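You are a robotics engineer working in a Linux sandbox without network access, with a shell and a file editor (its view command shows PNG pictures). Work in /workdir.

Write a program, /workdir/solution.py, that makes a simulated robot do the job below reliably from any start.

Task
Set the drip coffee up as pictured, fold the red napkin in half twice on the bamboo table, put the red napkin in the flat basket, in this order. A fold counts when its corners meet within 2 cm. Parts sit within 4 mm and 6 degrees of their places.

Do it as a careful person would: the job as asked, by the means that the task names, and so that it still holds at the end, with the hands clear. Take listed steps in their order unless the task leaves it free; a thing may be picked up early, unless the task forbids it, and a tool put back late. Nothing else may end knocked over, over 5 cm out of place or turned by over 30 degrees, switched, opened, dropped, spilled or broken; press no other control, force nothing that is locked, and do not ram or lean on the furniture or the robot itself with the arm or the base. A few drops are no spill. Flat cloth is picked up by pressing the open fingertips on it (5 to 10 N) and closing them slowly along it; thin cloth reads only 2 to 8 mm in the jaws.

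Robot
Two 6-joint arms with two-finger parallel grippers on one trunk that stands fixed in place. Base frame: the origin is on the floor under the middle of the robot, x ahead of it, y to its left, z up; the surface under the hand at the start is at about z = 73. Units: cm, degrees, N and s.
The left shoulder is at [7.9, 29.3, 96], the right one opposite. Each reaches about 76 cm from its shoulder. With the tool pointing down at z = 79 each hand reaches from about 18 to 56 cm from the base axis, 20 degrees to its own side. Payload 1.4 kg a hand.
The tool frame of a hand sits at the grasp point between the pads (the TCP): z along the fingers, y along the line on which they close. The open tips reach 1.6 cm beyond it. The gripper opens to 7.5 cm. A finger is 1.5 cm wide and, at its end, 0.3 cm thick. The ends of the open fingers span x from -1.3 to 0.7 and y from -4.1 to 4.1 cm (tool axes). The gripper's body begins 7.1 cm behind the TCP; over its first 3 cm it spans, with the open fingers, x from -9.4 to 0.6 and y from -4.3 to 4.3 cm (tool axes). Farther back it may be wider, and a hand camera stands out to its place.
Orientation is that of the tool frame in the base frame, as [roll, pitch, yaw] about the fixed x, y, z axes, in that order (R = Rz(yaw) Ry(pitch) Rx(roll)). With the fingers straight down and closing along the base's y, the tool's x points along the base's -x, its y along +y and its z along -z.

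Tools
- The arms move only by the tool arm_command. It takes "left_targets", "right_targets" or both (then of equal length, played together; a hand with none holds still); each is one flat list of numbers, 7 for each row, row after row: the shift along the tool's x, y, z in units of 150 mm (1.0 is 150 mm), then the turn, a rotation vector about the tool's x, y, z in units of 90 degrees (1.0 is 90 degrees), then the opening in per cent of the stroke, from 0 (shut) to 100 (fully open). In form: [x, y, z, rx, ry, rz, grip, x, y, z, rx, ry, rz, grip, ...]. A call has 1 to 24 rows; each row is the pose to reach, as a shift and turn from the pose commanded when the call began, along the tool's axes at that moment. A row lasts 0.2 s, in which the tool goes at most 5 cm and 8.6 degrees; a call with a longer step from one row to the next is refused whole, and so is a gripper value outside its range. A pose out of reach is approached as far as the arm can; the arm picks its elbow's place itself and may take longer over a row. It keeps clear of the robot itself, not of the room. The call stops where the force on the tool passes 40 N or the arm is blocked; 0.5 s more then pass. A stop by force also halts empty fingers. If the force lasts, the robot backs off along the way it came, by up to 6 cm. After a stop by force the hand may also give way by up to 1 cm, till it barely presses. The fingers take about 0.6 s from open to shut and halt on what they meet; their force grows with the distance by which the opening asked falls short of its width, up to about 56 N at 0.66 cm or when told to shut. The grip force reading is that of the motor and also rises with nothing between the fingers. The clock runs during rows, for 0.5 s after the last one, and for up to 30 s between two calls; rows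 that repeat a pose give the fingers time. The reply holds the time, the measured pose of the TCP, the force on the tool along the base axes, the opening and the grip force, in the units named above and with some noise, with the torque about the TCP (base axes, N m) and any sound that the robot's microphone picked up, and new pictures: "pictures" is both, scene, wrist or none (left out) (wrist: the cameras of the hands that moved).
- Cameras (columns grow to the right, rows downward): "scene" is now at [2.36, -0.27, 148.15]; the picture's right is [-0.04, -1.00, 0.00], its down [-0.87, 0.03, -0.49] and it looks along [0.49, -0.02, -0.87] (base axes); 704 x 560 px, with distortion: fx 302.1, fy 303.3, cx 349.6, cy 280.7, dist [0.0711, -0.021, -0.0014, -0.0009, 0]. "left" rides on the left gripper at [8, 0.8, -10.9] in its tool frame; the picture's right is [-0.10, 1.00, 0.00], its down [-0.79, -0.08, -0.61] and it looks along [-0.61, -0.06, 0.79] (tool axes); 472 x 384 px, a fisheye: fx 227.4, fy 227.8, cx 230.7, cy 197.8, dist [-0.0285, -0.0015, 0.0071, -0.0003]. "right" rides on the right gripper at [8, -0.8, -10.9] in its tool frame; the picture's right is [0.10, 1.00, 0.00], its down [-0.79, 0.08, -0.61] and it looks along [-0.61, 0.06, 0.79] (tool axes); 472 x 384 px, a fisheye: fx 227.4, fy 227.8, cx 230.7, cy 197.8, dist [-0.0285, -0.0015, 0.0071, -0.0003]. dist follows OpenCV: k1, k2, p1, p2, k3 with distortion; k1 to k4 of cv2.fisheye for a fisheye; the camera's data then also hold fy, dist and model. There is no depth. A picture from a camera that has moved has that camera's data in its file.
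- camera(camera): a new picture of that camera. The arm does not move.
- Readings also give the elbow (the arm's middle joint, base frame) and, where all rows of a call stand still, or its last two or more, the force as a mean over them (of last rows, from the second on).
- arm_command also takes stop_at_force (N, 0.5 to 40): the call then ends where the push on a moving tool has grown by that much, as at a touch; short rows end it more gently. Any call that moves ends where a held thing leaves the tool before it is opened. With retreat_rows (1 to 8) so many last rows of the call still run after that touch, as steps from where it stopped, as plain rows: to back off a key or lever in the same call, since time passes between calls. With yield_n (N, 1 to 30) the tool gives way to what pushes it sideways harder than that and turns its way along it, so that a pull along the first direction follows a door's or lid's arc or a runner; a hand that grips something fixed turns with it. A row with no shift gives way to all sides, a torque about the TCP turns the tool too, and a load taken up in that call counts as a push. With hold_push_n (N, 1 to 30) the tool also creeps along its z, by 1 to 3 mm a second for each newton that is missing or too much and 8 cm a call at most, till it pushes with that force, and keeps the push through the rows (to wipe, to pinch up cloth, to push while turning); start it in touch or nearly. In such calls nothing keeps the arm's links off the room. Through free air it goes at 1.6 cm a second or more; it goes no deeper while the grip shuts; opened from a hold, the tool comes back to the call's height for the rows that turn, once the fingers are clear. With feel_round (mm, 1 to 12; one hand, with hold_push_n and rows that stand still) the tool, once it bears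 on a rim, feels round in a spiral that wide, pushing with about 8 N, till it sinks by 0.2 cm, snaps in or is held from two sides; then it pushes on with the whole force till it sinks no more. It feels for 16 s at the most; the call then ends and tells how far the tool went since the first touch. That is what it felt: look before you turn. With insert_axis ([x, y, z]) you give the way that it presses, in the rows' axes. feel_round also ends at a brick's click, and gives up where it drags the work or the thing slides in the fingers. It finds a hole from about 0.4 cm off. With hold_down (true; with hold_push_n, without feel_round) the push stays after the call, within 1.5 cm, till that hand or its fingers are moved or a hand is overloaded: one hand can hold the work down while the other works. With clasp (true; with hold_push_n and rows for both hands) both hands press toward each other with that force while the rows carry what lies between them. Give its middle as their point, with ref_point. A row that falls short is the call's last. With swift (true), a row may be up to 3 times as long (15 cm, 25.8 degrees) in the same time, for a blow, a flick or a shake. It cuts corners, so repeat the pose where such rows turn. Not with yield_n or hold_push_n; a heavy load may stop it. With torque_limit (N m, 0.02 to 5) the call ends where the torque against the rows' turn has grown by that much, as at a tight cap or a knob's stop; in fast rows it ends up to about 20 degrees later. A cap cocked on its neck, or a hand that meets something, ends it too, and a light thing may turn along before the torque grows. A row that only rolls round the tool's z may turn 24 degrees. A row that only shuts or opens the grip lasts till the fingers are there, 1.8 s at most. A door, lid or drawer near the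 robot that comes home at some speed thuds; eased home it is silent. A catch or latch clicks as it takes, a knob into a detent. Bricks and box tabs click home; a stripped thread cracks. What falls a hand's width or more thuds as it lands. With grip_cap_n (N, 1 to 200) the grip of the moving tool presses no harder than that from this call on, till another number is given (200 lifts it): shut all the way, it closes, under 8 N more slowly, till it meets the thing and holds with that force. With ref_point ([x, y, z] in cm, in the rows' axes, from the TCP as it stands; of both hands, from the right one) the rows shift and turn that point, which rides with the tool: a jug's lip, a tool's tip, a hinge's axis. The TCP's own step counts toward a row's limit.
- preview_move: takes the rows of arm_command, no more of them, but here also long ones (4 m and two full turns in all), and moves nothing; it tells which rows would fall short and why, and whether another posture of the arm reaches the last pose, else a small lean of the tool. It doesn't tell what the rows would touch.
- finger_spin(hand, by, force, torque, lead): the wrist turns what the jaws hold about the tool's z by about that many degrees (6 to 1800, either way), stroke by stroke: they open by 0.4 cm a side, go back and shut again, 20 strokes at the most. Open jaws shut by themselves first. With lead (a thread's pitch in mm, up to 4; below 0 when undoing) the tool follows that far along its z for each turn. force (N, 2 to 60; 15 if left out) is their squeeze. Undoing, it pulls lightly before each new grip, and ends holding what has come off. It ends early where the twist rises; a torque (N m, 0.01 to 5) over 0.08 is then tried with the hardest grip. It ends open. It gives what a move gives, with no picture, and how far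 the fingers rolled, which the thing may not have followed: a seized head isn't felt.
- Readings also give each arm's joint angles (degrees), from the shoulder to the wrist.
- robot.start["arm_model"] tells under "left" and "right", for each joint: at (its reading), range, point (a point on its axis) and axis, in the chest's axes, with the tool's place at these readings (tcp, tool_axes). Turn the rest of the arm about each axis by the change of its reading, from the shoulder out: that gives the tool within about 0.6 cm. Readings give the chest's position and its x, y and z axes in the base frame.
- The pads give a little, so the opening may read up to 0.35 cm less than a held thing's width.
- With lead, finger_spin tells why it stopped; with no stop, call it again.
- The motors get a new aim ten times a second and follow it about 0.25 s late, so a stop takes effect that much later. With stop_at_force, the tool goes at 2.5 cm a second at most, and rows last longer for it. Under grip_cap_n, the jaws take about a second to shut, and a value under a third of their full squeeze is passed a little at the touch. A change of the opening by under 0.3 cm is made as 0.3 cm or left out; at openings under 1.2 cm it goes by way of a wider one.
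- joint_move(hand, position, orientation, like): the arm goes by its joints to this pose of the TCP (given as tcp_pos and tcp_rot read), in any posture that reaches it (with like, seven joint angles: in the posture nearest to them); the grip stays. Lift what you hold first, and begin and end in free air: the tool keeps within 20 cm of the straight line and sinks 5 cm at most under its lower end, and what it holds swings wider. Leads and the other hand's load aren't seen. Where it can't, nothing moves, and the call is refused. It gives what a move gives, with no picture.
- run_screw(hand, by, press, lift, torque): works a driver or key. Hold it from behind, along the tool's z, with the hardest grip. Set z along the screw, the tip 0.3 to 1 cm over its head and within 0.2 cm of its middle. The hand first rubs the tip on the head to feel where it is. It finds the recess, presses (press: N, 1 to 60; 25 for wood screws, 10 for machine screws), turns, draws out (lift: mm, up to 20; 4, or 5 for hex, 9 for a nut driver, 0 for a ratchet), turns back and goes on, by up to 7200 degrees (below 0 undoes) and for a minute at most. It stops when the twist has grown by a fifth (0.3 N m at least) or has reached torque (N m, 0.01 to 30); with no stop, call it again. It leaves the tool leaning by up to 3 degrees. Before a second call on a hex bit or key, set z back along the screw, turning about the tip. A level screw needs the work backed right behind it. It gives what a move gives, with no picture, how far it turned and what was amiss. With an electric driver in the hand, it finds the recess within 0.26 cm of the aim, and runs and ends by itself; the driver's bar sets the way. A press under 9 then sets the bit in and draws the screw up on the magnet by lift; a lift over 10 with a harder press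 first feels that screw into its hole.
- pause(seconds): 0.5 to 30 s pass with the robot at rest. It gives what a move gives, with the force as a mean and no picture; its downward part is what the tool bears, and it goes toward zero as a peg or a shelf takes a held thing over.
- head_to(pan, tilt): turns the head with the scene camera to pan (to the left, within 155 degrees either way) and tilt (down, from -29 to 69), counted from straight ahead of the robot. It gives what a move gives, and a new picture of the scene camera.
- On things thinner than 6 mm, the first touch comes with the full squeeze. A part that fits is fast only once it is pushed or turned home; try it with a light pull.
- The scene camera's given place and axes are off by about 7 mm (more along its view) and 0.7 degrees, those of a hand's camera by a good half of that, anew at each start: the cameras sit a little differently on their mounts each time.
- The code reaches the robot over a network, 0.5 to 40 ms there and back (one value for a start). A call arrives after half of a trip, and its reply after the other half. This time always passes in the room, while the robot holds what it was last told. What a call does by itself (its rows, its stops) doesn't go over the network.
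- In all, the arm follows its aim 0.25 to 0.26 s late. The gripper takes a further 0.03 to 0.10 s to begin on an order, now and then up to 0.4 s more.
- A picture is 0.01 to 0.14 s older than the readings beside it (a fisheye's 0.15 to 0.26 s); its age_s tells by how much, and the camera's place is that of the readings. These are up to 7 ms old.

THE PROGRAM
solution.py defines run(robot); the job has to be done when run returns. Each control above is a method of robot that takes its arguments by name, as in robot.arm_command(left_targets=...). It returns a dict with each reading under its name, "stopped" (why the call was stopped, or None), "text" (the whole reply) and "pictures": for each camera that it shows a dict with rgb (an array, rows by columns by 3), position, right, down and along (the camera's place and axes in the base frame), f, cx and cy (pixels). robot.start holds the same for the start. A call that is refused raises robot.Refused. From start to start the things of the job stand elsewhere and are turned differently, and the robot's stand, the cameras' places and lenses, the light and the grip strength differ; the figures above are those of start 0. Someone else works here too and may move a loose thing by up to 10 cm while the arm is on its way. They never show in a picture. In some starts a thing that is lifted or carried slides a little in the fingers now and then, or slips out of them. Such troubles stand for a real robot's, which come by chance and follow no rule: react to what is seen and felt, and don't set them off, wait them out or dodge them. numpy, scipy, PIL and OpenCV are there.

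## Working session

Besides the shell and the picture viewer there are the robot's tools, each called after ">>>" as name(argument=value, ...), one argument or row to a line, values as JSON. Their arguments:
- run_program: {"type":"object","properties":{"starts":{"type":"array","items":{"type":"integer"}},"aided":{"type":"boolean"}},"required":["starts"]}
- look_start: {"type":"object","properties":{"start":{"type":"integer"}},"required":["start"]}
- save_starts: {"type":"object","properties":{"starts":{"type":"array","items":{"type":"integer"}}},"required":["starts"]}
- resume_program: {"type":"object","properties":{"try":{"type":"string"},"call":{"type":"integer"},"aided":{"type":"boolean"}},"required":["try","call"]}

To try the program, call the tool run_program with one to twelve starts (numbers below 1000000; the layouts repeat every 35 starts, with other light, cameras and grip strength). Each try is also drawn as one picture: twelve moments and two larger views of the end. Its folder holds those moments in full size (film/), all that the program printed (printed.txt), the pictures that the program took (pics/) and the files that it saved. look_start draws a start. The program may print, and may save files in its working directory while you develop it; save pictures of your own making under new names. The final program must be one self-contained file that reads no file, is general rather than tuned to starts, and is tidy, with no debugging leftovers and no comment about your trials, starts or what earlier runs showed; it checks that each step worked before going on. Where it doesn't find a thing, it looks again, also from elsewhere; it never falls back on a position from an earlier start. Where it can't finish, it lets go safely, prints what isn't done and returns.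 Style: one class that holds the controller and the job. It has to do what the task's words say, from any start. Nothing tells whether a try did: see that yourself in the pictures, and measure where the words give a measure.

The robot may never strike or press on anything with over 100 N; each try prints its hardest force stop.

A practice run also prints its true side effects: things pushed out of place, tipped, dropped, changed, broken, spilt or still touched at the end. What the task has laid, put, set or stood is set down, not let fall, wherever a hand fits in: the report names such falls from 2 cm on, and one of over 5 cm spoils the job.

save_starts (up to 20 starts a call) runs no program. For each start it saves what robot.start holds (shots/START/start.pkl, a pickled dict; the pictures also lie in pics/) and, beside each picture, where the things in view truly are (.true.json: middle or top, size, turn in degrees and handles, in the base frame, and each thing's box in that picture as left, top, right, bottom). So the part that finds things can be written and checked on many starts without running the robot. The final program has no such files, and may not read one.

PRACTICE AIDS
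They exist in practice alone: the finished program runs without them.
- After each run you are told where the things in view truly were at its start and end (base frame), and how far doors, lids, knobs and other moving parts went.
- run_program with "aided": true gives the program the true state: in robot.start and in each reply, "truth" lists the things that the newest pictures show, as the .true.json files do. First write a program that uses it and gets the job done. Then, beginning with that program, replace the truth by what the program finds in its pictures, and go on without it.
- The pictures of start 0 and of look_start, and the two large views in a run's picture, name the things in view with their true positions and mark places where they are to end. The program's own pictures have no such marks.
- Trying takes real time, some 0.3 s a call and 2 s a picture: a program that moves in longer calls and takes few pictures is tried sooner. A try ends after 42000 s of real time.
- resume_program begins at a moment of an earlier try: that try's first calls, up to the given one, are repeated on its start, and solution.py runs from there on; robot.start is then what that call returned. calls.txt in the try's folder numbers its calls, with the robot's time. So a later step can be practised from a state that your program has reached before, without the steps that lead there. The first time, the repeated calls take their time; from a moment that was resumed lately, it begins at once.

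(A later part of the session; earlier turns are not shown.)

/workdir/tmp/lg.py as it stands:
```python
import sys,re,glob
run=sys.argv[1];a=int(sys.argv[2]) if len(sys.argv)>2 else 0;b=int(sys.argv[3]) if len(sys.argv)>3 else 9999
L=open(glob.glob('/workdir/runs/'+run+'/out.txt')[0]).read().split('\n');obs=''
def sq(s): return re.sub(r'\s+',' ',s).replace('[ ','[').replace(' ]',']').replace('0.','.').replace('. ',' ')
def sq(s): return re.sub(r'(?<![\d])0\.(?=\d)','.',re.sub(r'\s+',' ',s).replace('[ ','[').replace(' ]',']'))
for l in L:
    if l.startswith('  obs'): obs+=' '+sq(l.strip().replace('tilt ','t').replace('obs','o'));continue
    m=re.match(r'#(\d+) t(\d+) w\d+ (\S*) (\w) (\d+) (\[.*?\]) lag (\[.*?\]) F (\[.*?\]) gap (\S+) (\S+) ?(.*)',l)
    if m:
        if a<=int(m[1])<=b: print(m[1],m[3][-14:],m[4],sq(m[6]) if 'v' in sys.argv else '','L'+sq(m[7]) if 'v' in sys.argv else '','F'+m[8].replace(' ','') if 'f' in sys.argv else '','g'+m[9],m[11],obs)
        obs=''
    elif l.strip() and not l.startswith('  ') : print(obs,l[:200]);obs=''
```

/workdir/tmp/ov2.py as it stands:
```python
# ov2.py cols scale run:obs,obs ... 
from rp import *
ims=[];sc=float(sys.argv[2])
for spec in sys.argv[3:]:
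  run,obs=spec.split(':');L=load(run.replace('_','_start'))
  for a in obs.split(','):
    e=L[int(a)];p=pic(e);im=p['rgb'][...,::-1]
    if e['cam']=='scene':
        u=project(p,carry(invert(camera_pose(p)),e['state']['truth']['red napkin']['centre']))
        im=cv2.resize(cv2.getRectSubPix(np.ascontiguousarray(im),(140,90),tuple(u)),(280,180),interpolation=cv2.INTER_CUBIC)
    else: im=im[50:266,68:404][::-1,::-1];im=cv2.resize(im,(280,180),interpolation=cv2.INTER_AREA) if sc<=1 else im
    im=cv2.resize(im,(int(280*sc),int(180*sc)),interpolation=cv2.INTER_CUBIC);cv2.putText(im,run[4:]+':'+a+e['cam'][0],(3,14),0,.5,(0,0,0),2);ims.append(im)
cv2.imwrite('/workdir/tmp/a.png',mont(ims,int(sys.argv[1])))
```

```bash
cd /workdir && python3 tmp/lg.py 032_start560 35 170 f | cut -c1-200 | awk 'NR<40 || NR>118'; tail -22 runs/032_start560/out.txt | cut -c1-200
```

```text
 {}
35 set_down>nudge l   F[0.7,-0.2,0.9] g5.36   o23 l ser:98 phi:75 lid:97 tea:84 bas:100 | phin off [-.04 .1 .72] t.5 ERR [-.01 .01 .12] tt1
36 set_down>nudge l   F[0.0,0.9,0.0] g5.36   o24 l ser:100 phi:76 lid:100 tea:84 bas:100 | phin off [.16 -.04 1.74] t.6 ERR [.06 .09 .04] tt0
37 set_down>nudge l   F[0.1,-0.8,-0.6] g5.36   o25 l ser:100 phi:75 lid:94 tea:84 bas:97 | phin off [-.18 .17 .62] t.7 ERR [.05 .07 .12] tt1
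38 set_down>nudge l   F[-1.1,0.0,-1.2] g5.36   o26 l ser:98 phi:77 lid:97 tea:88 bas:97 | phin off [.12 -.02 1.53] t.6 ERR [.02 0. .13] tt0
39 set_down>nudge l   F[-0.9,0.5,-0.9] g5.36   o27 l ser:100 phi:78 lid:100 tea:82 bas:100 | phin off [.02 -0. 1.35] t.3 ERR [.04 .02 .05] tt0
40 set_down>nudge l   F[0.5,-0.4,-1.4] g5.36   o28 l ser:100 phi:73 lid:97 tea:86 bas:97 | phin off [.02 .05 .23] t.6 ERR [.05 .06 .13] tt1
41 set_down>nudge l   F[0.1,-0.4,0.8] g5.36   o29 l ser:100 phi:76 lid:100 tea:80 bas:97 | phin off [.11 -.04 .05] t.5 ERR [.02 .09 .05] tt0
42 let_go>fingers l   F[0.2,-0.3,0.0] g5.74  
43 let_go>fingers l   F[0.4,-1.4,-0.3] g6.73   o30 l ser:98 phi:82 lid:94 tea:88 bas:100 | phin off [.03 -.01 .04] t.6 ERR [.02 .02 .04] tt0
44 et_go>withdraw l   F[0.9,-0.6,-0.3] g6.73   o31 l ser:100 phi:80 lid:95 tea:86 bas:97 | phin off [.04 -.02 .04] t.7 ERR [.04 .01 .04] tt0
46 ke>park>travel l   F[1.2,-0.6,0.6] g6.73  
47 take>travel r   F[0.2,0.5,0.5] g6.76  
49 take>travel r   F[-1.1,-0.9,0.3] g3.38   o32 r phi:60 lid:86 pre:94 | press off [-25.32 4.74 -10.37] t.6 ERR [-.01 .23 .03] tt0
50 take r   F[-0.5,-0.1,0.3] g3.38   o33 r pre:100 | press off [-25.33 4.73 -10.36] t.6 ERR [-.02 .22 .04] tt0
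51 take>nudge r   F[-0.2,-0.9,-0.2] g3.38   o34 r pre:94 | press off [-25.33 4.72 -10.36] t.6 ERR [-.02 .22 .04] tt0
52 take>fingers r   F[0.8,-0.3,0.2] g1.63  
53 take>fingers r   F[-0.4,-0.2,0.5] g1.18  
54 take r   F[-0.3,-0.1,-0.5] g1.18   o35 r lid:93 pre:93 | press off [-25.62 4.57 -8.72] t1.1 ERR [.01 .19 -.02] tt1
56 et_down>travel r   F[-1.4,0.2,-0.8] g1.18   o36 r ser:100 phi:80 pre:87 | press off [-.51 .83 6.53] t1.2 ERR [-.09 0. .13] tt1
57 set_down>nudge r   F[1.1,1.2,0.3] g1.18   o37 r ser:100 phi:85 pre:90 | press off [-.07 -.06 5.46] t1.1 ERR [-.04 .05 .16] tt0
58 set_down>nudge r   F[1.0,0.4,0.5] g1.18   o38 r ser:100 phi:83 pre:71 | press off [.11 -.08 4.58] t.8 ERR [-.07 .03 .18] tt0
59 set_down>nudge r   F[1.2,0.1,-0.4] g1.18   o39 r ser:100 phi:85 pre:75 | press off [.1 -.11 4.61] t.2 ERR [-.1 -.01 .11] tt1
60 set_down>nudge r   F[0.6,1.2,-0.2] g1.18   o40 r ser:100 phi:79 pre:75 | press off [.02 -.15 4.71] t.2 ERR [-.07 -.05 .21] tt1
61 set_down>nudge r   F[3.2,2.3,1.2] g1.18   o41 r ser:100 phi:79 pre:90 | press off [.16 .07 5.35] t.3 ERR [-.05 -.05 .25] tt1
62 set_down>nudge r   F[-0.3,-0.1,0.8] g1.18   o42 r ser:96 phi:80 pre:65 | press off [-.11 -.08 4.5] t.6 ERR [-.1 .02 .2] tt0
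63 set_down>nudge r   F[-0.7,0.5,0.1] g1.18   o43 r ser:100 phi:82 pre:87 | press off [.17 .03 5.12] t.1 ERR [-.04 .02 .12] tt1
64 set_down>nudge r   F[-0.2,0.1,-0.6] g1.18   o44 r ser:96 phi:78 pre:34/62 | press off [-1.66 -1.03 5.25] t2.1 ERR [-1.84 -1.06 1.24] tt0
65 set_down>nudge r   F[-2.8,-2.9,-1.2] g1.18   o45 r ser:100 phi?0 | press off [-.42 -.25 4.08] t1.2 ERR [-.99 -.53 1.88] tt3
66 set_down>nudge r   F[2.2,0.7,1.1] g1.18   o46 r ser:97 phi?9 | press off [.35 .18 3.54] t.3 ERR [-.27 -.12 2.14] tt1
67 set_down>nudge r   F[0.8,0.4,0.6] g1.18   o47 r ser:100 phi?10 | press off [-.07 .03 2.14] t.6 ERR [-.16 -.06 1.44] tt3
68 set_down>nudge r   F[1.0,0.3,1.0] g1.18   o48 r ser:100 phi?10 | press off [.14 .14 1.82] t.0 ERR [.03 .04 1.42] tt3
69 set_down>nudge r   F[0.5,0.9,3.4] g1.18   o49 r ser:100 phi?10 | press off [.57 .4 1.74] t1.5 ERR [.32 .37 1.34] tt5
70 set_down>nudge r   F[-1.1,-0.3,0.8] g1.18   o50 r ser:96 phi?9 | press off [-.27 -.23 1.45] t.8 ERR [-.45 -.31 1.45] tt8
71 set_down>nudge r   F[-1.7,-0.8,1.9] g1.18   o51 r ser:100 phi?12 | press off [.37 .14 1.4] t.5 ERR [.04 -.07 1.4] tt11
72 set_down>nudge r   F[-1.7,-0.3,1.4] g1.18   o52 r ser:100 phi?12 | press off [.31 .12 1.41] t.4 ERR [-0. .01 1.41] tt11
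73 set_down>nudge r   F[-1.7,-1.4,0.0] g1.18   o53 r ser:98 phi:60 pre:44/75 | press off [-1.13 -.71 5.11] t2.8 ERR [-1.54 -.9 2.01] tt13
74 set_down>nudge r   F[0.1,0.4,-0.6] g1.18   o54 r ser:100 phi?18 pre:10/75 | press off [.47 .08 4.82] t6.1 ERR [.16 -.13 2.41] tt11
75 set_down>nudge r   F[2.5,1.2,4.5] g1.18   o55 r phi:53 pre!7/57 | press off [1.42 .82 5.77] t3.2 ERR [-1.58 -.93 1.77] tt3
159 set_down>nudge r   F[-2.8,-2.0,8.8] g1.18 row 2 (row 2: the arm can't take that pose from this posture; short by 0.4 cm and 0.0 degr 
160 set_down>nudge r   F[-1.5,-1.7,7.5] g1.18 row 2 (row 2: the arm can't take that pose from this posture; short by 0.4 cm and 0.0 degr 
161 set_down>nudge r   F[-1.1,-0.5,8.2] g1.18 row 2 (row 2: the arm can't take that pose from this posture; short by 0.6 cm and 0.0 degr 
162 set_down>nudge r   F[-0.6,-0.5,9.8] g1.18 row 2 (row 2: the arm can't take that pose from this posture; short by 0.3 cm and 1.0 degr 
163 set_down>nudge r   F[-1.7,-0.2,15.0] g1.18 row 1 (row 1: the arm can't take that pose from this posture; short by 1.4 cm and 6.0 degr 
163 set_down>nudge r   F[-1.7,-0.2,15.0] g1.18 row 1 (row 1: the arm can't take that pose from this posture; short by 1.4 cm and 6.0 degr 
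 Traceback (most recent call last):
 Refused: row 1 steps farther than a row can; nothing moved
 >> answer
 Refused: row 1 steps farther than a row can; nothing moved
 END 163 23.612691858
    ~~~~~~~~~~^^^^^^^^^^^^^^^^^^^^^^^^^^^^^^^^^^^^^
  File "solution.py", line 1100, in nudge
    return self.play({hand: [(pose, self.gap[hand]) for pose in way + [aim] * 3]}, **options)
           ~~~~~~~~~^^^^^^^^^^^^^^^^^^^^^^^^^^^^^^^^^^^^^^^^^^^^^^^^^^^^^^^^^^^^^^^^^^^^^^^^^
  File "solution.py", line 1568, in play
    try: return Job.play(s, rows, look, **o)
                ~~~~~~~~^^^^^^^^^^^^^^^^^^^^
  File "solution.py", line 1037, in play
    self.note(self.robot.arm_command(pictures='wrist' if look and last else 'none', **targets, **options))
              ~~~~~~~~~~~~~~~~~~~~~~^^^^^^^^^^^^^^^^^^^^^^^^^^^^^^^^^^^^^^^^^^^^^^^^^^^^^^^^^^^^^^^^^^^^^
    return self._answer()
           ~~~~~~~~~~~~^^
Refused: row 1 steps farther than a row can; nothing moved

>> answer
Refused: row 1 steps farther than a row can; nothing moved

END 163 23.612691858
```

```bash
cd /workdir && cat tmp/tr.py tmp/rel.py; python3 tmp/tr.py 157 175 032_563 | cut -c1-200; python3 tmp/tr.py 149 166 032_594 | cut -c1-200; python3 tmp/tr.py 188 205 032_566 | cut -c1-200
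```

```text
# tr.py run a b : true corners per picture
from rp import *
for run in sys.argv[3:]:
    L=load(run.replace('_','_start'));last=None;print(run)
    for e in L[int(sys.argv[1]):int(sys.argv[2])+1]:
        t=e['state']['truth'].get('red napkin')
        if e['n']==last: continue
        last=e['n'];C=np.array(t['own_corners'])-[0,0,73];j=job(e)
        print(' ',e['i'],e['where'].split('>')[-1][:5],*('%d:%.1f,%.1f,%.1f'%(i,*c) for i,c in enumerate(C)),'L %.1f,%.1f,%.1f'%tuple(carry(j.tool('left'),TIPS)-[0,0,73]),'R %.1f,%.1f,%.1f'%tuple(carry(j.tool('right'),TIPS)-[0,0,73]))
# rel.py a b run.. : pair offsets when they change
from rp import *
for run in sys.argv[3:]:
    L=load(run.replace('_','_start'));last=None;print(run)
    for e in L[int(sys.argv[1]):int(sys.argv[2])+1]:
        C=np.array(e['state']['truth']['red napkin']['own_corners']);v=np.r_[C[0]-C[3],C[1]-C[2],C[2]-C[3]]
        k=9 if norm(v[6:])<7 else 6
        if last is None or abs(v-last)[:k].max()>.45:
            last=v;print(' ',e['i'],'>'.join(w[:5] for w in e['where'].split('>')[1:]),e['cam'][0],'0-3 %.1f,%.1f,%.1f  1-2 %.1f,%.1f,%.1f  2-3 %.1f,%.1f,%.1f'%tuple(v))
032_563
  157 rise 0:43.7,20.4,0.1 1:45.9,20.7,0.3 2:44.0,20.1,1.3 3:45.4,18.9,0.1 L 40.8,29.2,14.9 R 49.0,6.6,2.0
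  158 lead 0:43.7,20.4,0.1 1:45.9,20.7,0.3 2:44.0,20.1,1.3 3:45.4,18.9,0.1 L 40.8,29.2,14.9 R 48.0,5.2,6.5
  159 surve 0:43.7,20.4,0.1 1:45.9,20.7,0.3 2:44.0,20.1,1.3 3:45.4,18.9,0.1 L 21.9,41.0,25.5 R 21.8,-40.8,25.4
  160 trave 0:43.7,20.4,0.1 1:45.9,20.7,0.3 2:44.0,20.1,1.3 3:45.4,18.9,0.1 L 21.9,41.0,25.4 R 44.3,4.4,9.1
  161 pinch 0:43.7,20.4,0.1 1:45.9,20.7,0.3 2:44.0,20.1,1.3 3:45.4,18.9,0.1 L 21.9,41.0,25.4 R 44.9,4.9,6.0
  162 pinch 0:43.7,20.4,0.1 1:45.9,20.7,0.3 2:44.0,20.1,1.3 3:45.4,18.9,0.1 L 21.9,41.0,25.4 R 45.5,5.4,2.8
  163 press 0:43.6,20.6,0.1 1:45.8,21.0,0.3 2:43.9,20.3,1.3 3:45.3,19.1,0.1 L 21.9,41.0,25.4 R 46.2,6.5,0.1
  164 pinch 0:43.6,20.9,0.1 1:45.7,21.5,0.1 2:44.1,20.3,1.4 3:45.1,19.6,0.1 L 21.9,41.0,25.4 R 46.4,9.5,0.2
  165 rise 0:43.9,20.7,0.1 1:46.0,21.2,0.2 2:44.3,20.0,1.4 3:45.2,19.4,0.1 L 21.9,41.0,25.4 R 45.7,9.0,0.4
  166 lead 0:50.2,-16.8,0.1 1:52.2,-16.8,1.0 2:50.5,-16.0,1.0 3:48.9,-18.0,0.1 L 21.9,41.0,25.4 R 43.7,-19.7,10.7
  167 lead 0:62.6,-34.0,1.3 1:63.7,-31.3,2.3 2:62.8,-31.2,2.3 3:61.0,-35.1,1.1 L 21.9,41.0,25.4 R 55.7,-33.9,12.1
  168 lead 0:60.8,-35.1,0.5 1:62.4,-33.4,0.5 2:60.9,-32.9,1.5 3:60.2,-36.1,0.5 L 21.8,41.0,25.4 R 53.0,-40.5,4.9
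  169 lead 0:60.9,-34.9,0.5 1:62.4,-33.2,0.5 2:60.9,-32.8,1.5 3:60.3,-36.1,0.5 L 21.8,41.0,25.4 R 53.2,-41.6,2.2
  170 open_ 0:60.9,-34.9,0.5 1:62.4,-33.1,0.5 2:60.8,-32.7,1.5 3:60.3,-36.1,0.5 L 21.8,41.0,25.4 R 53.1,-42.4,2.0
  171 lead 0:60.8,-35.0,0.5 1:62.4,-33.1,0.5 2:60.7,-32.8,1.6 3:60.3,-36.1,0.5 L 21.8,41.0,25.4 R 52.8,-41.9,8.5
  172 surve 0:60.8,-35.0,0.5 1:62.4,-33.1,0.5 2:60.7,-32.8,1.6 3:60.3,-36.1,0.5 L 21.8,40.9,25.4 R 22.1,-40.8,25.4
032_594
  149 rise 0:45.9,16.6,0.1 1:47.6,16.2,0.4 2:46.5,15.9,0.6 3:47.4,14.8,0.1 L 41.6,25.7,14.9 R 48.7,2.2,1.4
  150 lead 0:45.9,16.6,0.1 1:47.6,16.2,0.4 2:46.5,15.9,0.6 3:47.4,14.8,0.1 L 41.6,25.7,14.9 R 48.5,1.4,6.6
  151 surve 0:45.9,16.6,0.1 1:47.6,16.2,0.4 2:46.5,15.9,0.6 3:47.4,14.8,0.1 L 22.1,41.0,25.4 R 22.0,-41.0,25.2
  152 trave 0:45.9,16.6,0.1 1:47.6,16.2,0.4 2:46.5,15.9,0.6 3:47.4,14.8,0.1 L 22.0,41.0,25.3 R 45.0,0.7,9.3
  153 pinch 0:45.9,16.6,0.1 1:47.6,16.2,0.4 2:46.5,15.9,0.6 3:47.4,14.8,0.1 L 22.1,41.0,25.3 R 45.5,1.0,6.0
  154 pinch 0:45.9,16.6,0.1 1:47.6,16.2,0.4 2:46.5,15.9,0.6 3:47.4,14.8,0.1 L 22.0,41.0,25.3 R 45.9,1.4,2.9
  155 press 0:45.9,16.6,0.1 1:47.6,16.2,0.4 2:46.5,15.9,0.6 3:47.4,14.8,0.1 L 22.0,41.0,25.3 R 46.2,1.7,0.0
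  156 pinch 0:45.7,17.0,0.1 1:47.5,16.8,0.3 2:46.4,16.2,0.6 3:47.5,15.3,0.1 L 22.0,41.0,25.3 R 46.8,4.2,0.1
  157 rise 0:45.8,17.3,0.1 1:47.6,16.9,0.3 2:46.6,16.5,0.6 3:47.4,15.6,0.1 L 22.0,41.0,25.3 R 46.2,4.3,0.4
  158 lead 0:49.4,-15.8,0.1 1:50.6,-18.1,0.8 2:49.6,-17.0,0.7 3:48.7,-17.7,0.2 L 22.0,41.0,25.3 R 43.4,-19.4,10.8
  159 lead 0:53.9,-32.4,0.5 1:54.6,-34.5,1.9 2:53.9,-32.6,1.8 3:51.6,-34.6,0.5 L 22.0,41.0,25.3 R 47.4,-33.8,12.0
  160 lead 0:53.8,-32.3,0.5 1:54.7,-34.3,0.9 2:53.6,-33.1,1.2 3:52.0,-33.7,0.5 L 22.0,40.9,25.4 R 46.2,-40.7,5.2
  161 lead 0:53.8,-32.0,0.5 1:54.8,-33.9,1.0 2:53.6,-32.8,1.3 3:52.1,-33.4,0.5 L 22.0,40.9,25.3 R 46.2,-41.7,2.1
  162 open_ 0:53.8,-32.0,0.5 1:54.8,-33.9,1.0 2:53.6,-32.8,1.3 3:52.1,-33.5,0.5 L 22.0,40.9,25.3 R 46.1,-42.5,1.9
  163 lead 0:53.8,-32.0,0.5 1:54.8,-33.9,1.0 2:53.5,-32.9,1.3 3:52.1,-33.5,0.5 L 22.0,40.9,25.3 R 46.0,-41.7,8.6
  164 surve 0:53.8,-32.0,0.5 1:54.8,-33.9,1.0 2:53.5,-32.9,1.3 3:52.1,-33.5,0.5 L 22.0,41.0,25.3 R 22.0,-40.8,25.5
032_566
  188 rise 0:46.2,8.7,0.1 1:46.5,8.7,0.9 2:47.1,7.1,1.3 3:45.4,7.5,0.1 L 43.2,16.9,14.8 R 46.0,-3.8,2.2
  189 lead 0:46.2,8.7,0.1 1:46.5,8.7,0.9 2:47.1,7.1,1.3 3:45.4,7.5,0.1 L 43.2,16.9,14.8 R 45.8,-3.7,6.6
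  190 surve 0:46.2,8.7,0.1 1:46.5,8.7,0.9 2:47.1,7.1,1.3 3:45.4,7.5,0.1 L 22.0,40.8,25.3 R 21.8,-40.8,25.5
  191 trave 0:46.2,8.7,0.1 1:46.5,8.7,0.9 2:47.1,7.1,1.3 3:45.4,7.5,0.1 L 21.9,40.8,25.3 R 41.4,-5.5,9.3
  192 pinch 0:46.2,8.7,0.1 1:46.5,8.7,0.9 2:47.1,7.1,1.3 3:45.4,7.5,0.1 L 22.0,40.8,25.3 R 41.7,-5.3,5.9
  193 pinch 0:46.2,8.7,0.1 1:46.5,8.7,0.9 2:47.1,7.1,1.3 3:45.4,7.5,0.1 L 22.0,40.8,25.3 R 42.1,-5.2,2.9
  194 press 0:46.2,8.7,0.1 1:46.5,8.7,0.9 2:47.3,7.1,1.2 3:45.4,7.5,0.1 L 21.9,40.8,25.3 R 42.7,-5.1,0.1
  195 pinch 0:46.8,8.8,0.1 1:47.0,9.0,0.9 2:48.1,7.5,1.1 3:45.9,7.6,0.1 L 21.9,40.8,25.3 R 43.3,-2.7,0.2
  196 rise 0:48.3,8.0,0.2 1:48.6,8.2,0.9 2:49.3,6.6,1.2 3:47.2,7.0,0.1 L 21.9,40.8,25.3 R 42.7,-2.8,0.7
  197 lead 0:48.0,-30.0,9.1 1:47.5,-28.3,7.9 2:47.6,-27.9,10.0 3:43.8,-31.7,7.0 L 21.9,40.8,25.3 R 39.8,-27.6,18.9
  198 lead 0:52.2,-39.2,10.3 1:51.5,-37.6,9.0 2:51.5,-37.1,11.1 3:48.2,-41.2,8.2 L 21.9,40.8,25.3 R 43.8,-37.2,20.1
  199 lead 0:51.8,-46.8,0.5 1:50.8,-43.3,0.5 2:51.0,-44.1,1.7 3:48.9,-46.8,0.5 L 21.9,40.8,25.3 R 44.0,-49.4,5.1
  200 lead 0:51.8,-47.0,0.5 1:50.7,-43.0,0.5 2:51.1,-44.0,1.3 3:48.9,-46.8,0.5 L 21.9,40.8,25.3 R 44.3,-50.6,2.2
  201 open_ 0:51.8,-47.0,0.5 1:50.7,-42.9,0.5 2:51.1,-43.9,1.0 3:48.9,-46.8,0.5 L 21.9,40.8,25.3 R 44.4,-51.4,1.9
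  202 lead 0:51.8,-47.0,0.5 1:50.7,-42.9,0.5 2:51.1,-43.9,1.0 3:48.9,-46.8,0.5 L 21.9,40.8,25.3 R 43.9,-50.6,8.7
  203 surve 0:51.8,-47.0,0.5 1:50.7,-42.9,0.5 2:51.1,-43.9,1.0 3:48.9,-46.8,0.5 L 21.9,40.8,25.3 R 22.1,-40.8,25.4
```

```bash
cd /workdir && python3 tmp/ov2.py 4 1.2 032_563:159,160,165,166,167,168,171,172 032_594:151,152,157,158,159,160,163,164
```

```text
(no output)
```

View /workdir/tmp/a.png

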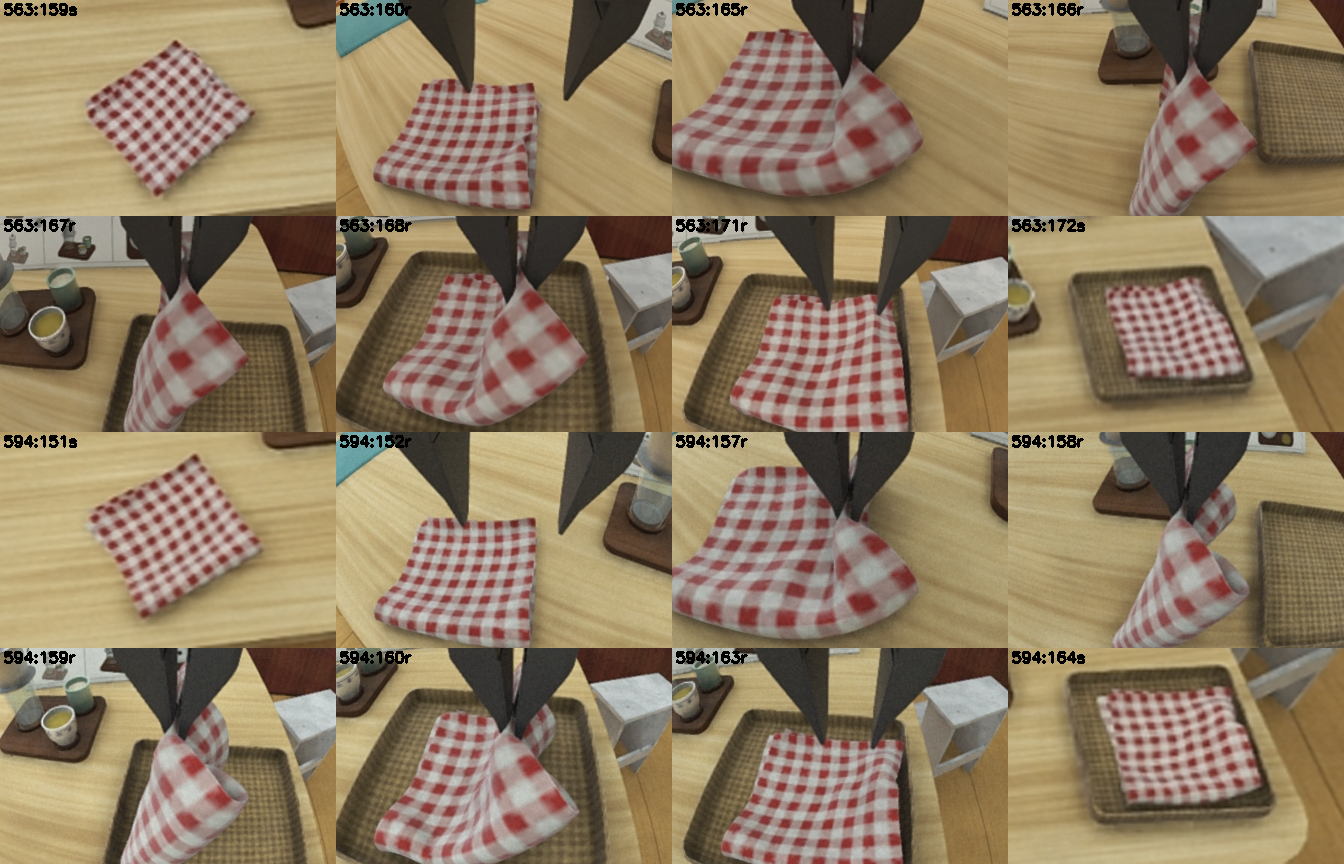

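```bash
cd /workdir && python3 tmp/tr.py 114 152 032_561 | cut -c1-150;  python3 tmp/tr.py 120 132 032_569 | cut -c1-150; grep -a '^@' runs/032_start561/out.txt | tail -9;grep -a '^@' runs/032_start569/out.txt | tail -7
```

```text
032_561
  114 surve 0:62.8,8.5,0.6 1:34.2,1.1,0.2 2:33.0,2.1,0.1 3:62.1,9.1,0.1 L 21.9,40.9,25.4 R 21.8,-40.9,25.4
  115 trave 0:62.8,8.5,0.6 1:34.2,1.1,0.2 2:33.0,2.1,0.1 3:62.1,9.1,0.1 L 35.0,2.2,9.3 R 21.8,-40.9,25.4
  116 pinch 0:62.8,8.5,0.6 1:34.2,1.1,0.2 2:33.0,2.1,0.1 3:62.1,9.1,0.1 L 35.1,-0.8,5.0 R 21.8,-40.9,25.4
  117 pinch 0:62.8,8.5,0.6 1:34.2,1.1,0.2 2:33.0,2.1,0.1 3:62.1,9.1,0.1 L 35.0,-1.3,2.0 R 21.8,-40.9,25.4
  118 press 0:62.7,8.6,0.6 1:34.5,0.6,0.2 2:33.0,2.1,0.1 3:62.1,9.1,0.1 L 35.0,-1.5,0.4 R 21.8,-40.9,25.4
  119 pinch 0:62.2,9.0,0.6 1:36.4,-0.8,1.1 2:35.8,1.8,1.0 3:62.0,9.2,0.1 L 37.2,-1.9,0.4 R 21.8,-40.9,25.4
  120 rise 0:62.2,9.0,0.6 1:36.1,-0.3,1.8 2:35.5,2.3,1.9 3:62.0,9.1,0.1 L 36.9,-1.3,1.2 R 21.8,-40.9,25.4
  121 trave 0:61.6,9.6,0.5 1:35.7,0.1,2.1 2:35.1,2.5,1.1 3:61.9,9.2,0.1 L 37.0,-1.4,1.4 R 38.9,-15.4,9.2
  122 pinch 0:61.6,9.6,0.5 1:35.7,0.1,2.1 2:35.1,2.5,1.1 3:61.9,9.2,0.1 L 37.0,-1.4,1.4 R 37.4,-12.5,4.9
  123 pinch 0:61.6,9.6,0.5 1:35.7,0.1,2.1 2:35.1,2.5,1.1 3:61.9,9.2,0.1 L 37.0,-1.4,1.4 R 37.1,-11.1,1.9
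  124 press 0:61.6,9.6,0.5 1:35.7,0.1,2.1 2:35.1,2.5,1.1 3:61.9,9.1,0.1 L 37.0,-1.4,1.4 R 36.9,-10.3,0.1
  125 pinch 0:61.6,9.6,0.5 1:35.7,0.1,2.1 2:35.1,2.5,1.1 3:61.9,9.1,0.1 L 37.0,-1.4,1.4 R 39.2,-9.0,0.2
  126 rise 0:61.4,9.4,0.5 1:35.7,0.1,2.1 2:35.1,2.5,1.1 3:61.9,8.6,0.1 L 37.0,-1.4,1.4 R 38.4,-9.5,1.2
  127 lead 0:48.6,5.6,0.5 1:33.2,-0.2,11.2 2:31.7,-8.7,3.8 3:49.0,4.9,0.1 L 34.5,-1.5,11.1 R 36.4,-11.2,11.2
  129 lead 0:48.6,5.6,0.5 1:40.3,0.2,9.5 2:38.1,-6.8,1.4 3:49.0,4.9,0.1 L 41.0,0.1,8.3 R 44.0,-10.3,8.4
  131 lead 0:48.6,5.6,0.5 1:43.2,1.4,6.0 2:38.7,-6.6,0.7 3:49.0,4.9,0.1 L 43.9,1.3,4.6 R 47.1,-9.6,5.0
  133 lead 0:48.6,5.6,0.5 1:45.7,1.9,4.0 2:39.7,-6.1,0.6 3:49.0,4.9,0.1 L 46.4,1.8,2.5 R 49.4,-8.9,2.9
  135 lead 0:48.6,5.6,0.5 1:45.7,1.9,4.0 2:39.7,-5.4,0.5 3:49.0,4.9,0.1 L 46.4,1.8,2.5 R 49.5,-8.8,2.0
  136 open_ 0:48.7,5.6,0.5 1:45.7,1.9,4.0 2:39.6,-4.8,0.5 3:49.0,4.9,0.1 L 46.4,1.8,2.5 R 49.5,-8.6,1.5
  137 lead 0:48.7,5.6,0.5 1:45.7,1.9,4.0 2:39.6,-4.8,0.5 3:49.0,4.9,0.1 L 46.4,1.8,2.5 R 49.3,-9.1,7.0
  138 lead 0:48.7,5.6,0.5 1:46.2,1.8,2.9 2:39.7,-4.2,0.5 3:49.0,4.9,0.1 L 46.4,2.0,1.6 R 44.9,-21.5,15.0
  139 open_ 0:48.5,5.9,0.5 1:47.1,3.1,2.7 2:39.8,-1.7,0.4 3:49.0,4.9,0.1 L 46.8,1.9,1.7 R 44.9,-21.6,15.0
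  140 lead 0:48.5,5.9,0.5 1:47.1,3.1,2.7 2:39.8,-1.7,0.4 3:49.0,4.9,0.1 L 46.4,2.2,5.4 R 44.9,-21.6,15.0
  141 smoot 0:48.5,5.9,0.5 1:47.1,3.1,2.7 2:39.8,-1.7,0.4 3:49.0,4.9,0.1 L 43.9,2.7,2.6 R 44.9,-21.6,15.0
  142 strok 0:48.7,5.8,0.7 1:46.7,3.0,2.6 2:39.9,-1.8,0.5 3:49.1,4.7,0.1 L 43.8,2.7,-0.2 R 44.9,-21.6,15.0
  143 strok 0:48.1,5.6,0.1 1:47.9,5.0,2.1 2:39.6,-2.6,0.5 3:48.7,4.4,0.1 L 46.7,3.1,-0.1 R 44.9,-21.6,15.0
  144 rise 0:48.0,5.8,0.1 1:48.0,5.0,2.1 2:39.6,-2.3,0.4 3:48.7,4.5,0.1 L 46.6,3.4,1.8 R 44.9,-21.6,15.0
  145 lead 0:48.0,5.8,0.1 1:48.0,5.0,2.1 2:39.6,-2.3,0.4 3:48.7,4.5,0.1 L 46.3,1.8,6.6 R 44.9,-21.6,15.1
  146 smoot 0:48.0,5.8,0.1 1:48.0,5.0,2.1 2:39.6,-2.3,0.4 3:48.7,4.5,0.1 L 42.9,14.7,14.8 R 47.2,-9.9,2.9
  147 strok 0:48.0,6.0,0.1 1:48.0,4.8,2.3 2:40.1,-1.1,0.5 3:48.7,4.6,0.1 L 42.9,14.7,14.8 R 46.9,-9.7,0.3
  148 strok 0:47.9,6.1,0.1 1:48.0,4.9,2.3 2:40.9,-1.2,2.7 3:48.6,4.7,0.1 L 42.9,14.7,14.8 R 50.1,-8.8,0.4
  149 rise 0:47.9,6.1,0.1 1:48.0,4.9,2.3 2:40.7,-0.6,2.4 3:48.6,4.6,0.1 L 42.9,14.7,14.8 R 49.9,-9.1,2.0
  150 lead 0:47.9,6.1,0.1 1:48.0,4.9,2.3 2:40.7,-0.7,2.3 3:48.6,4.6,0.1 L 42.9,14.7,14.8 R 49.2,-8.8,6.7
  151 surve 0:47.9,6.1,0.1 1:48.0,4.9,2.3 2:40.7,-0.7,2.3 3:48.6,4.6,0.1 L 21.9,41.0,25.5 R 21.9,-40.9,25.4
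  152 trave 0:47.9,6.1,0.1 1:48.0,4.9,2.3 2:40.7,-0.7,2.3 3:48.6,4.6,0.1 L 21.9,41.0,25.5 R 45.4,-10.5,9.3
032_569
  120 surve 0:67.0,6.3,0.6 1:38.2,0.3,0.3 2:37.5,1.6,0.1 3:67.3,6.7,0.1 L 21.9,40.9,25.2 R 21.7,-40.9,25.5
  121 trave 0:67.0,6.3,0.6 1:38.2,0.3,0.3 2:37.5,1.6,0.1 3:67.3,6.7,0.1 L 37.3,2.7,9.3 R 21.7,-40.9,25.5
  122 pinch 0:67.0,6.3,0.6 1:38.2,0.3,0.3 2:37.5,1.6,0.1 3:67.3,6.7,0.1 L 37.4,2.3,5.0 R 21.7,-40.9,25.5
  123 pinch 0:67.0,6.3,0.6 1:38.2,0.3,0.3 2:37.5,1.6,0.1 3:67.3,6.7,0.1 L 37.3,1.6,1.8 R 21.7,-40.9,25.5
  124 press 0:67.0,6.3,0.6 1:38.2,0.9,0.8 2:37.5,1.6,0.1 3:67.3,6.7,0.1 L 37.5,1.0,0.1 R 21.7,-40.9,25.5
  125 pinch 0:66.5,6.7,0.5 1:41.3,-1.5,2.1 2:41.0,-0.2,1.4 3:66.8,6.9,0.1 L 40.1,-0.0,0.1 R 21.7,-40.9,25.5
  126 rise 0:66.3,6.7,0.5 1:40.8,-0.9,2.4 2:40.5,0.4,1.6 3:66.6,6.9,0.1 L 39.6,0.6,0.5 R 21.7,-40.9,25.5
  127 trave 0:66.3,6.7,0.5 1:40.8,0.0,3.1 2:40.7,0.8,1.8 3:66.6,6.9,0.1 L 39.6,0.6,1.1 R 40.3,-13.8,9.2
  128 pinch 0:66.3,6.7,0.5 1:40.8,0.0,3.1 2:40.7,0.9,1.8 3:66.6,6.9,0.1 L 39.6,0.6,1.1 R 39.2,-11.4,4.9
  129 pinch 0:66.4,6.7,0.5 1:40.9,0.5,2.9 2:40.7,1.4,1.7 3:66.7,6.8,0.1 L 39.5,1.0,1.0 R 39.1,-10.7,2.1
  130 press 0:66.6,6.6,0.5 1:41.3,1.4,2.7 2:41.1,2.4,1.5 3:66.9,6.7,0.1 L 39.9,1.9,0.7 R 39.4,-9.2,0.2
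  131 pinch 0:66.7,6.6,0.5 1:41.5,1.6,2.7 2:41.3,2.5,1.5 3:67.0,6.7,0.1 L 40.1,2.1,0.8 R 38.5,-9.7,-0.1
  132 rise 0:66.7,6.6,0.5 1:41.6,1.0,3.0 2:41.4,1.8,1.8 3:67.0,6.7,0.1 L 40.2,1.4,1.1 R 38.8,-10.3,0.7
@ level r -1.06 F8>1.2
@ level r 0.22 F9>-0.0
@ pressed r obs 124 miss [-0.04  0.  ] z 0.13 roll 0.8 [ 0. 22.  0.]
@ level r -0.75 F6>1.2
@ level r -0.98 F7>1.2
@ level r -0.74 F7>1.2
@ level r 0.71 F9>-0.7
@ level r 0.26 F10>-0.0
@ pressed r obs 155 miss [-0.02 -0.05] z 0.06 roll 1.6 [ 0. 10.  0.]
@ level l -0.57 F8>1.2
@ level l 0.44 F8>-0.0
@ pressed l obs 124 miss [ 0.05 -0.04] z 0.13 roll 0.5 [ 0. 13.  0.]
@ level r 1.69 F5>-1.2
@ level r 0.87 F8>-1.2
@ level r 0.37 F9>-0.0
@ pressed r obs 130 miss [-0.28 -0.04] z 0.23 roll 6.1 [ 0. 13.  0.]
```

```bash
cd /workdir && python3 tmp/ov2.py 4 1.2 032_561:114,116,117,118,119,120,126,134 032_569:120,122,123,124,125,126
```

```text
(no output)
```

View /workdir/tmp/a.png

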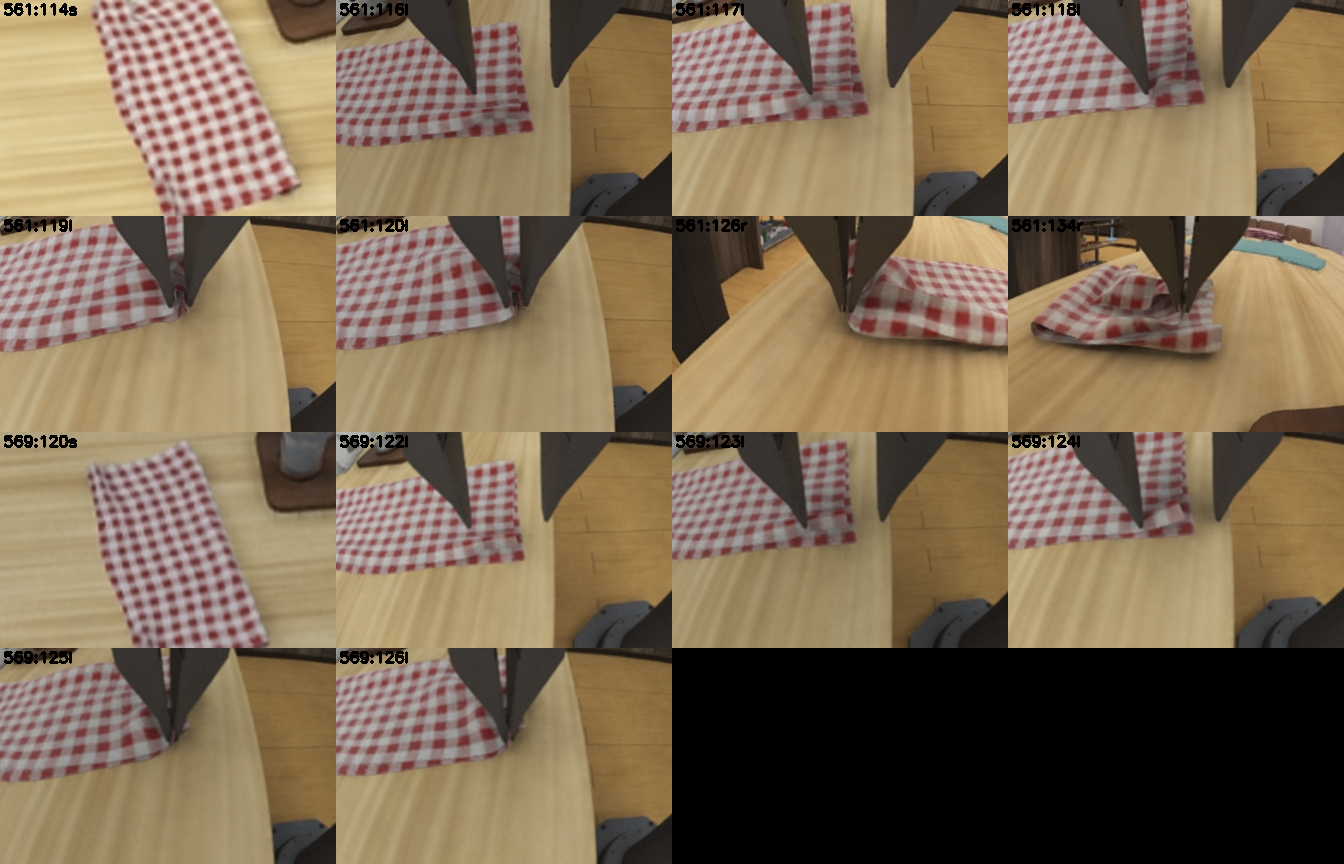

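```bash
cd /workdir && python3 tmp/tr.py 162 176 032_579 | cut -c1-150;  python3 tmp/tr.py 158 175 032_581 | cut -c1-150; python3 tmp/ov2.py 4 1.2 032_579:144,147,150,163,169,170,171,174 032_581:139,142,145,158,164,165,166,169 032_594:114,117,120,133,139,140,141,144
```

```text
032_579
  162 lead 0:47.8,15.2,0.4 1:42.1,14.2,4.5 2:42.1,13.9,4.1 3:48.0,15.7,0.1 L 41.2,12.9,4.5 R 44.8,3.9,5.1
  163 lead 0:47.7,16.6,0.1 1:44.3,14.4,2.3 2:44.4,14.1,1.9 3:48.0,15.7,0.1 L 43.4,13.0,2.4 R 47.2,4.4,3.1
  165 lead 0:47.7,16.6,0.1 1:44.3,14.4,2.3 2:44.4,14.1,1.9 3:48.0,15.7,0.1 L 43.4,13.1,2.3 R 47.2,4.3,2.1
  166 open_ 0:47.7,16.7,0.1 1:44.3,14.4,2.3 2:44.4,14.1,1.9 3:48.0,15.7,0.1 L 43.4,13.1,2.3 R 47.5,4.0,1.4
  167 lead 0:47.7,16.7,0.1 1:44.3,14.4,2.3 2:44.4,14.1,1.9 3:48.0,15.7,0.1 L 43.4,13.1,2.3 R 47.5,3.9,7.4
  168 lead 0:48.2,17.0,0.2 1:44.5,14.3,1.8 2:44.5,14.2,1.4 3:48.6,15.8,0.1 L 43.7,13.3,1.5 R 43.5,-8.6,15.1
  169 open_ 0:48.2,17.0,0.1 1:44.0,14.5,2.7 2:43.6,13.8,2.5 3:48.6,15.7,0.1 L 44.1,13.3,1.5 R 43.5,-8.6,15.1
  170 lead 0:48.2,17.0,0.1 1:43.1,14.4,1.7 2:41.8,13.5,1.5 3:48.6,15.7,0.1 L 43.7,13.4,5.5 R 43.5,-8.6,15.1
  171 smoot 0:48.2,17.0,0.1 1:43.1,14.4,1.7 2:41.8,13.5,1.5 3:48.6,15.7,0.1 L 41.1,14.1,2.3 R 43.5,-8.7,15.1
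  172 strok 0:48.3,16.9,0.1 1:43.1,14.3,1.5 2:41.9,13.5,0.2 3:48.6,15.7,0.1 L 41.2,13.9,0.7 R 43.5,-8.7,15.1
  173 strok 0:47.8,16.9,0.1 1:45.8,13.8,3.3 2:41.7,13.0,0.2 3:48.3,15.5,0.1 L 44.2,14.1,0.8 R 43.5,-8.7,15.1
  174 rise 0:47.8,17.0,0.1 1:45.7,13.8,3.3 2:41.3,13.2,0.7 3:48.3,15.5,0.1 L 43.9,14.3,2.9 R 43.5,-8.7,15.1
  175 lead 0:47.8,17.0,0.1 1:45.7,13.8,3.3 2:41.3,13.2,0.7 3:48.3,15.5,0.1 L 43.5,13.4,6.5 R 43.5,-8.7,15.1
  176 smoot 0:47.8,17.0,0.1 1:45.7,13.8,3.3 2:41.3,13.2,0.7 3:48.3,15.5,0.1 L 41.2,26.2,14.8 R 45.0,2.6,2.9
032_581
  158 lead 0:47.5,20.1,0.1 1:44.9,18.5,3.7 2:44.9,18.3,2.8 3:48.4,18.9,0.1 L 44.7,18.6,2.5 R 48.4,7.2,2.5
  160 lead 0:47.5,20.1,0.1 1:44.9,18.5,3.7 2:44.9,18.3,2.8 3:48.4,18.9,0.1 L 44.7,18.6,2.5 R 48.6,7.0,1.6
  161 open_ 0:47.5,20.1,0.1 1:44.9,18.5,3.7 2:44.9,18.3,2.8 3:48.4,18.9,0.1 L 44.7,18.6,2.5 R 48.7,7.5,1.4
  162 lead 0:47.5,20.1,0.1 1:44.9,18.5,3.7 2:44.9,18.3,2.8 3:48.4,18.9,0.1 L 44.7,18.6,2.5 R 48.3,7.2,6.6
  163 lead 0:47.4,20.2,0.1 1:45.0,18.4,2.9 2:45.0,18.3,1.9 3:48.4,18.9,0.1 L 44.8,18.5,1.5 R 44.3,-5.6,14.7
  164 open_ 0:47.4,20.2,0.1 1:46.1,18.7,3.6 2:44.2,17.7,2.7 3:48.4,18.9,0.1 L 45.2,18.5,1.5 R 44.3,-5.6,14.7
  165 lead 0:47.4,20.2,0.1 1:48.4,19.1,3.0 2:45.1,19.8,1.8 3:48.4,18.9,0.1 L 44.7,18.6,5.7 R 44.3,-5.6,14.7
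  166 smoot 0:47.4,20.2,0.1 1:48.4,19.1,3.0 2:45.1,19.8,1.8 3:48.4,18.9,0.1 L 42.2,19.3,2.5 R 44.3,-5.6,14.7
  167 strok 0:47.6,20.1,0.1 1:48.6,19.1,2.9 2:45.8,20.0,1.0 3:48.5,18.8,0.1 L 42.3,19.3,-0.1 R 44.3,-5.6,14.7
  168 strok 0:47.2,19.8,0.1 1:50.0,18.8,0.5 2:45.6,19.8,0.6 3:48.2,18.6,0.1 L 45.2,19.6,-0.1 R 44.3,-5.6,14.7
  169 rise 0:47.1,19.9,0.1 1:49.9,18.9,0.9 2:45.5,19.9,0.9 3:48.2,18.6,0.1 L 45.1,19.8,2.2 R 44.3,-5.6,14.7
  170 lead 0:47.1,19.9,0.1 1:49.9,18.9,0.9 2:45.5,19.9,0.9 3:48.2,18.6,0.1 L 44.7,18.6,6.7 R 44.3,-5.6,14.7
  171 smoot 0:47.1,19.9,0.1 1:49.9,18.9,0.9 2:45.5,19.9,0.9 3:48.2,18.6,0.1 L 41.9,31.4,14.8 R 46.6,5.4,2.5
  172 strok 0:46.9,20.3,0.1 1:49.7,19.4,0.9 2:45.3,20.2,0.9 3:48.0,19.0,0.1 L 41.9,31.4,14.8 R 46.5,7.3,0.3
  173 strok 0:48.3,21.4,0.1 1:51.0,20.4,0.9 2:46.6,21.5,0.9 3:49.1,20.2,0.1 L 41.9,31.4,14.8 R 49.5,9.6,0.4
  174 rise 0:48.4,21.3,0.1 1:51.1,20.0,0.9 2:46.7,21.4,0.9 3:49.2,20.0,0.1 L 41.9,31.4,14.8 R 48.8,8.9,1.3
  175 lead 0:48.4,21.3,0.1 1:51.1,20.0,0.9 2:46.7,21.4,0.9 3:49.2,20.0,0.1 L 41.9,31.4,14.8 R 48.3,7.2,6.7
```

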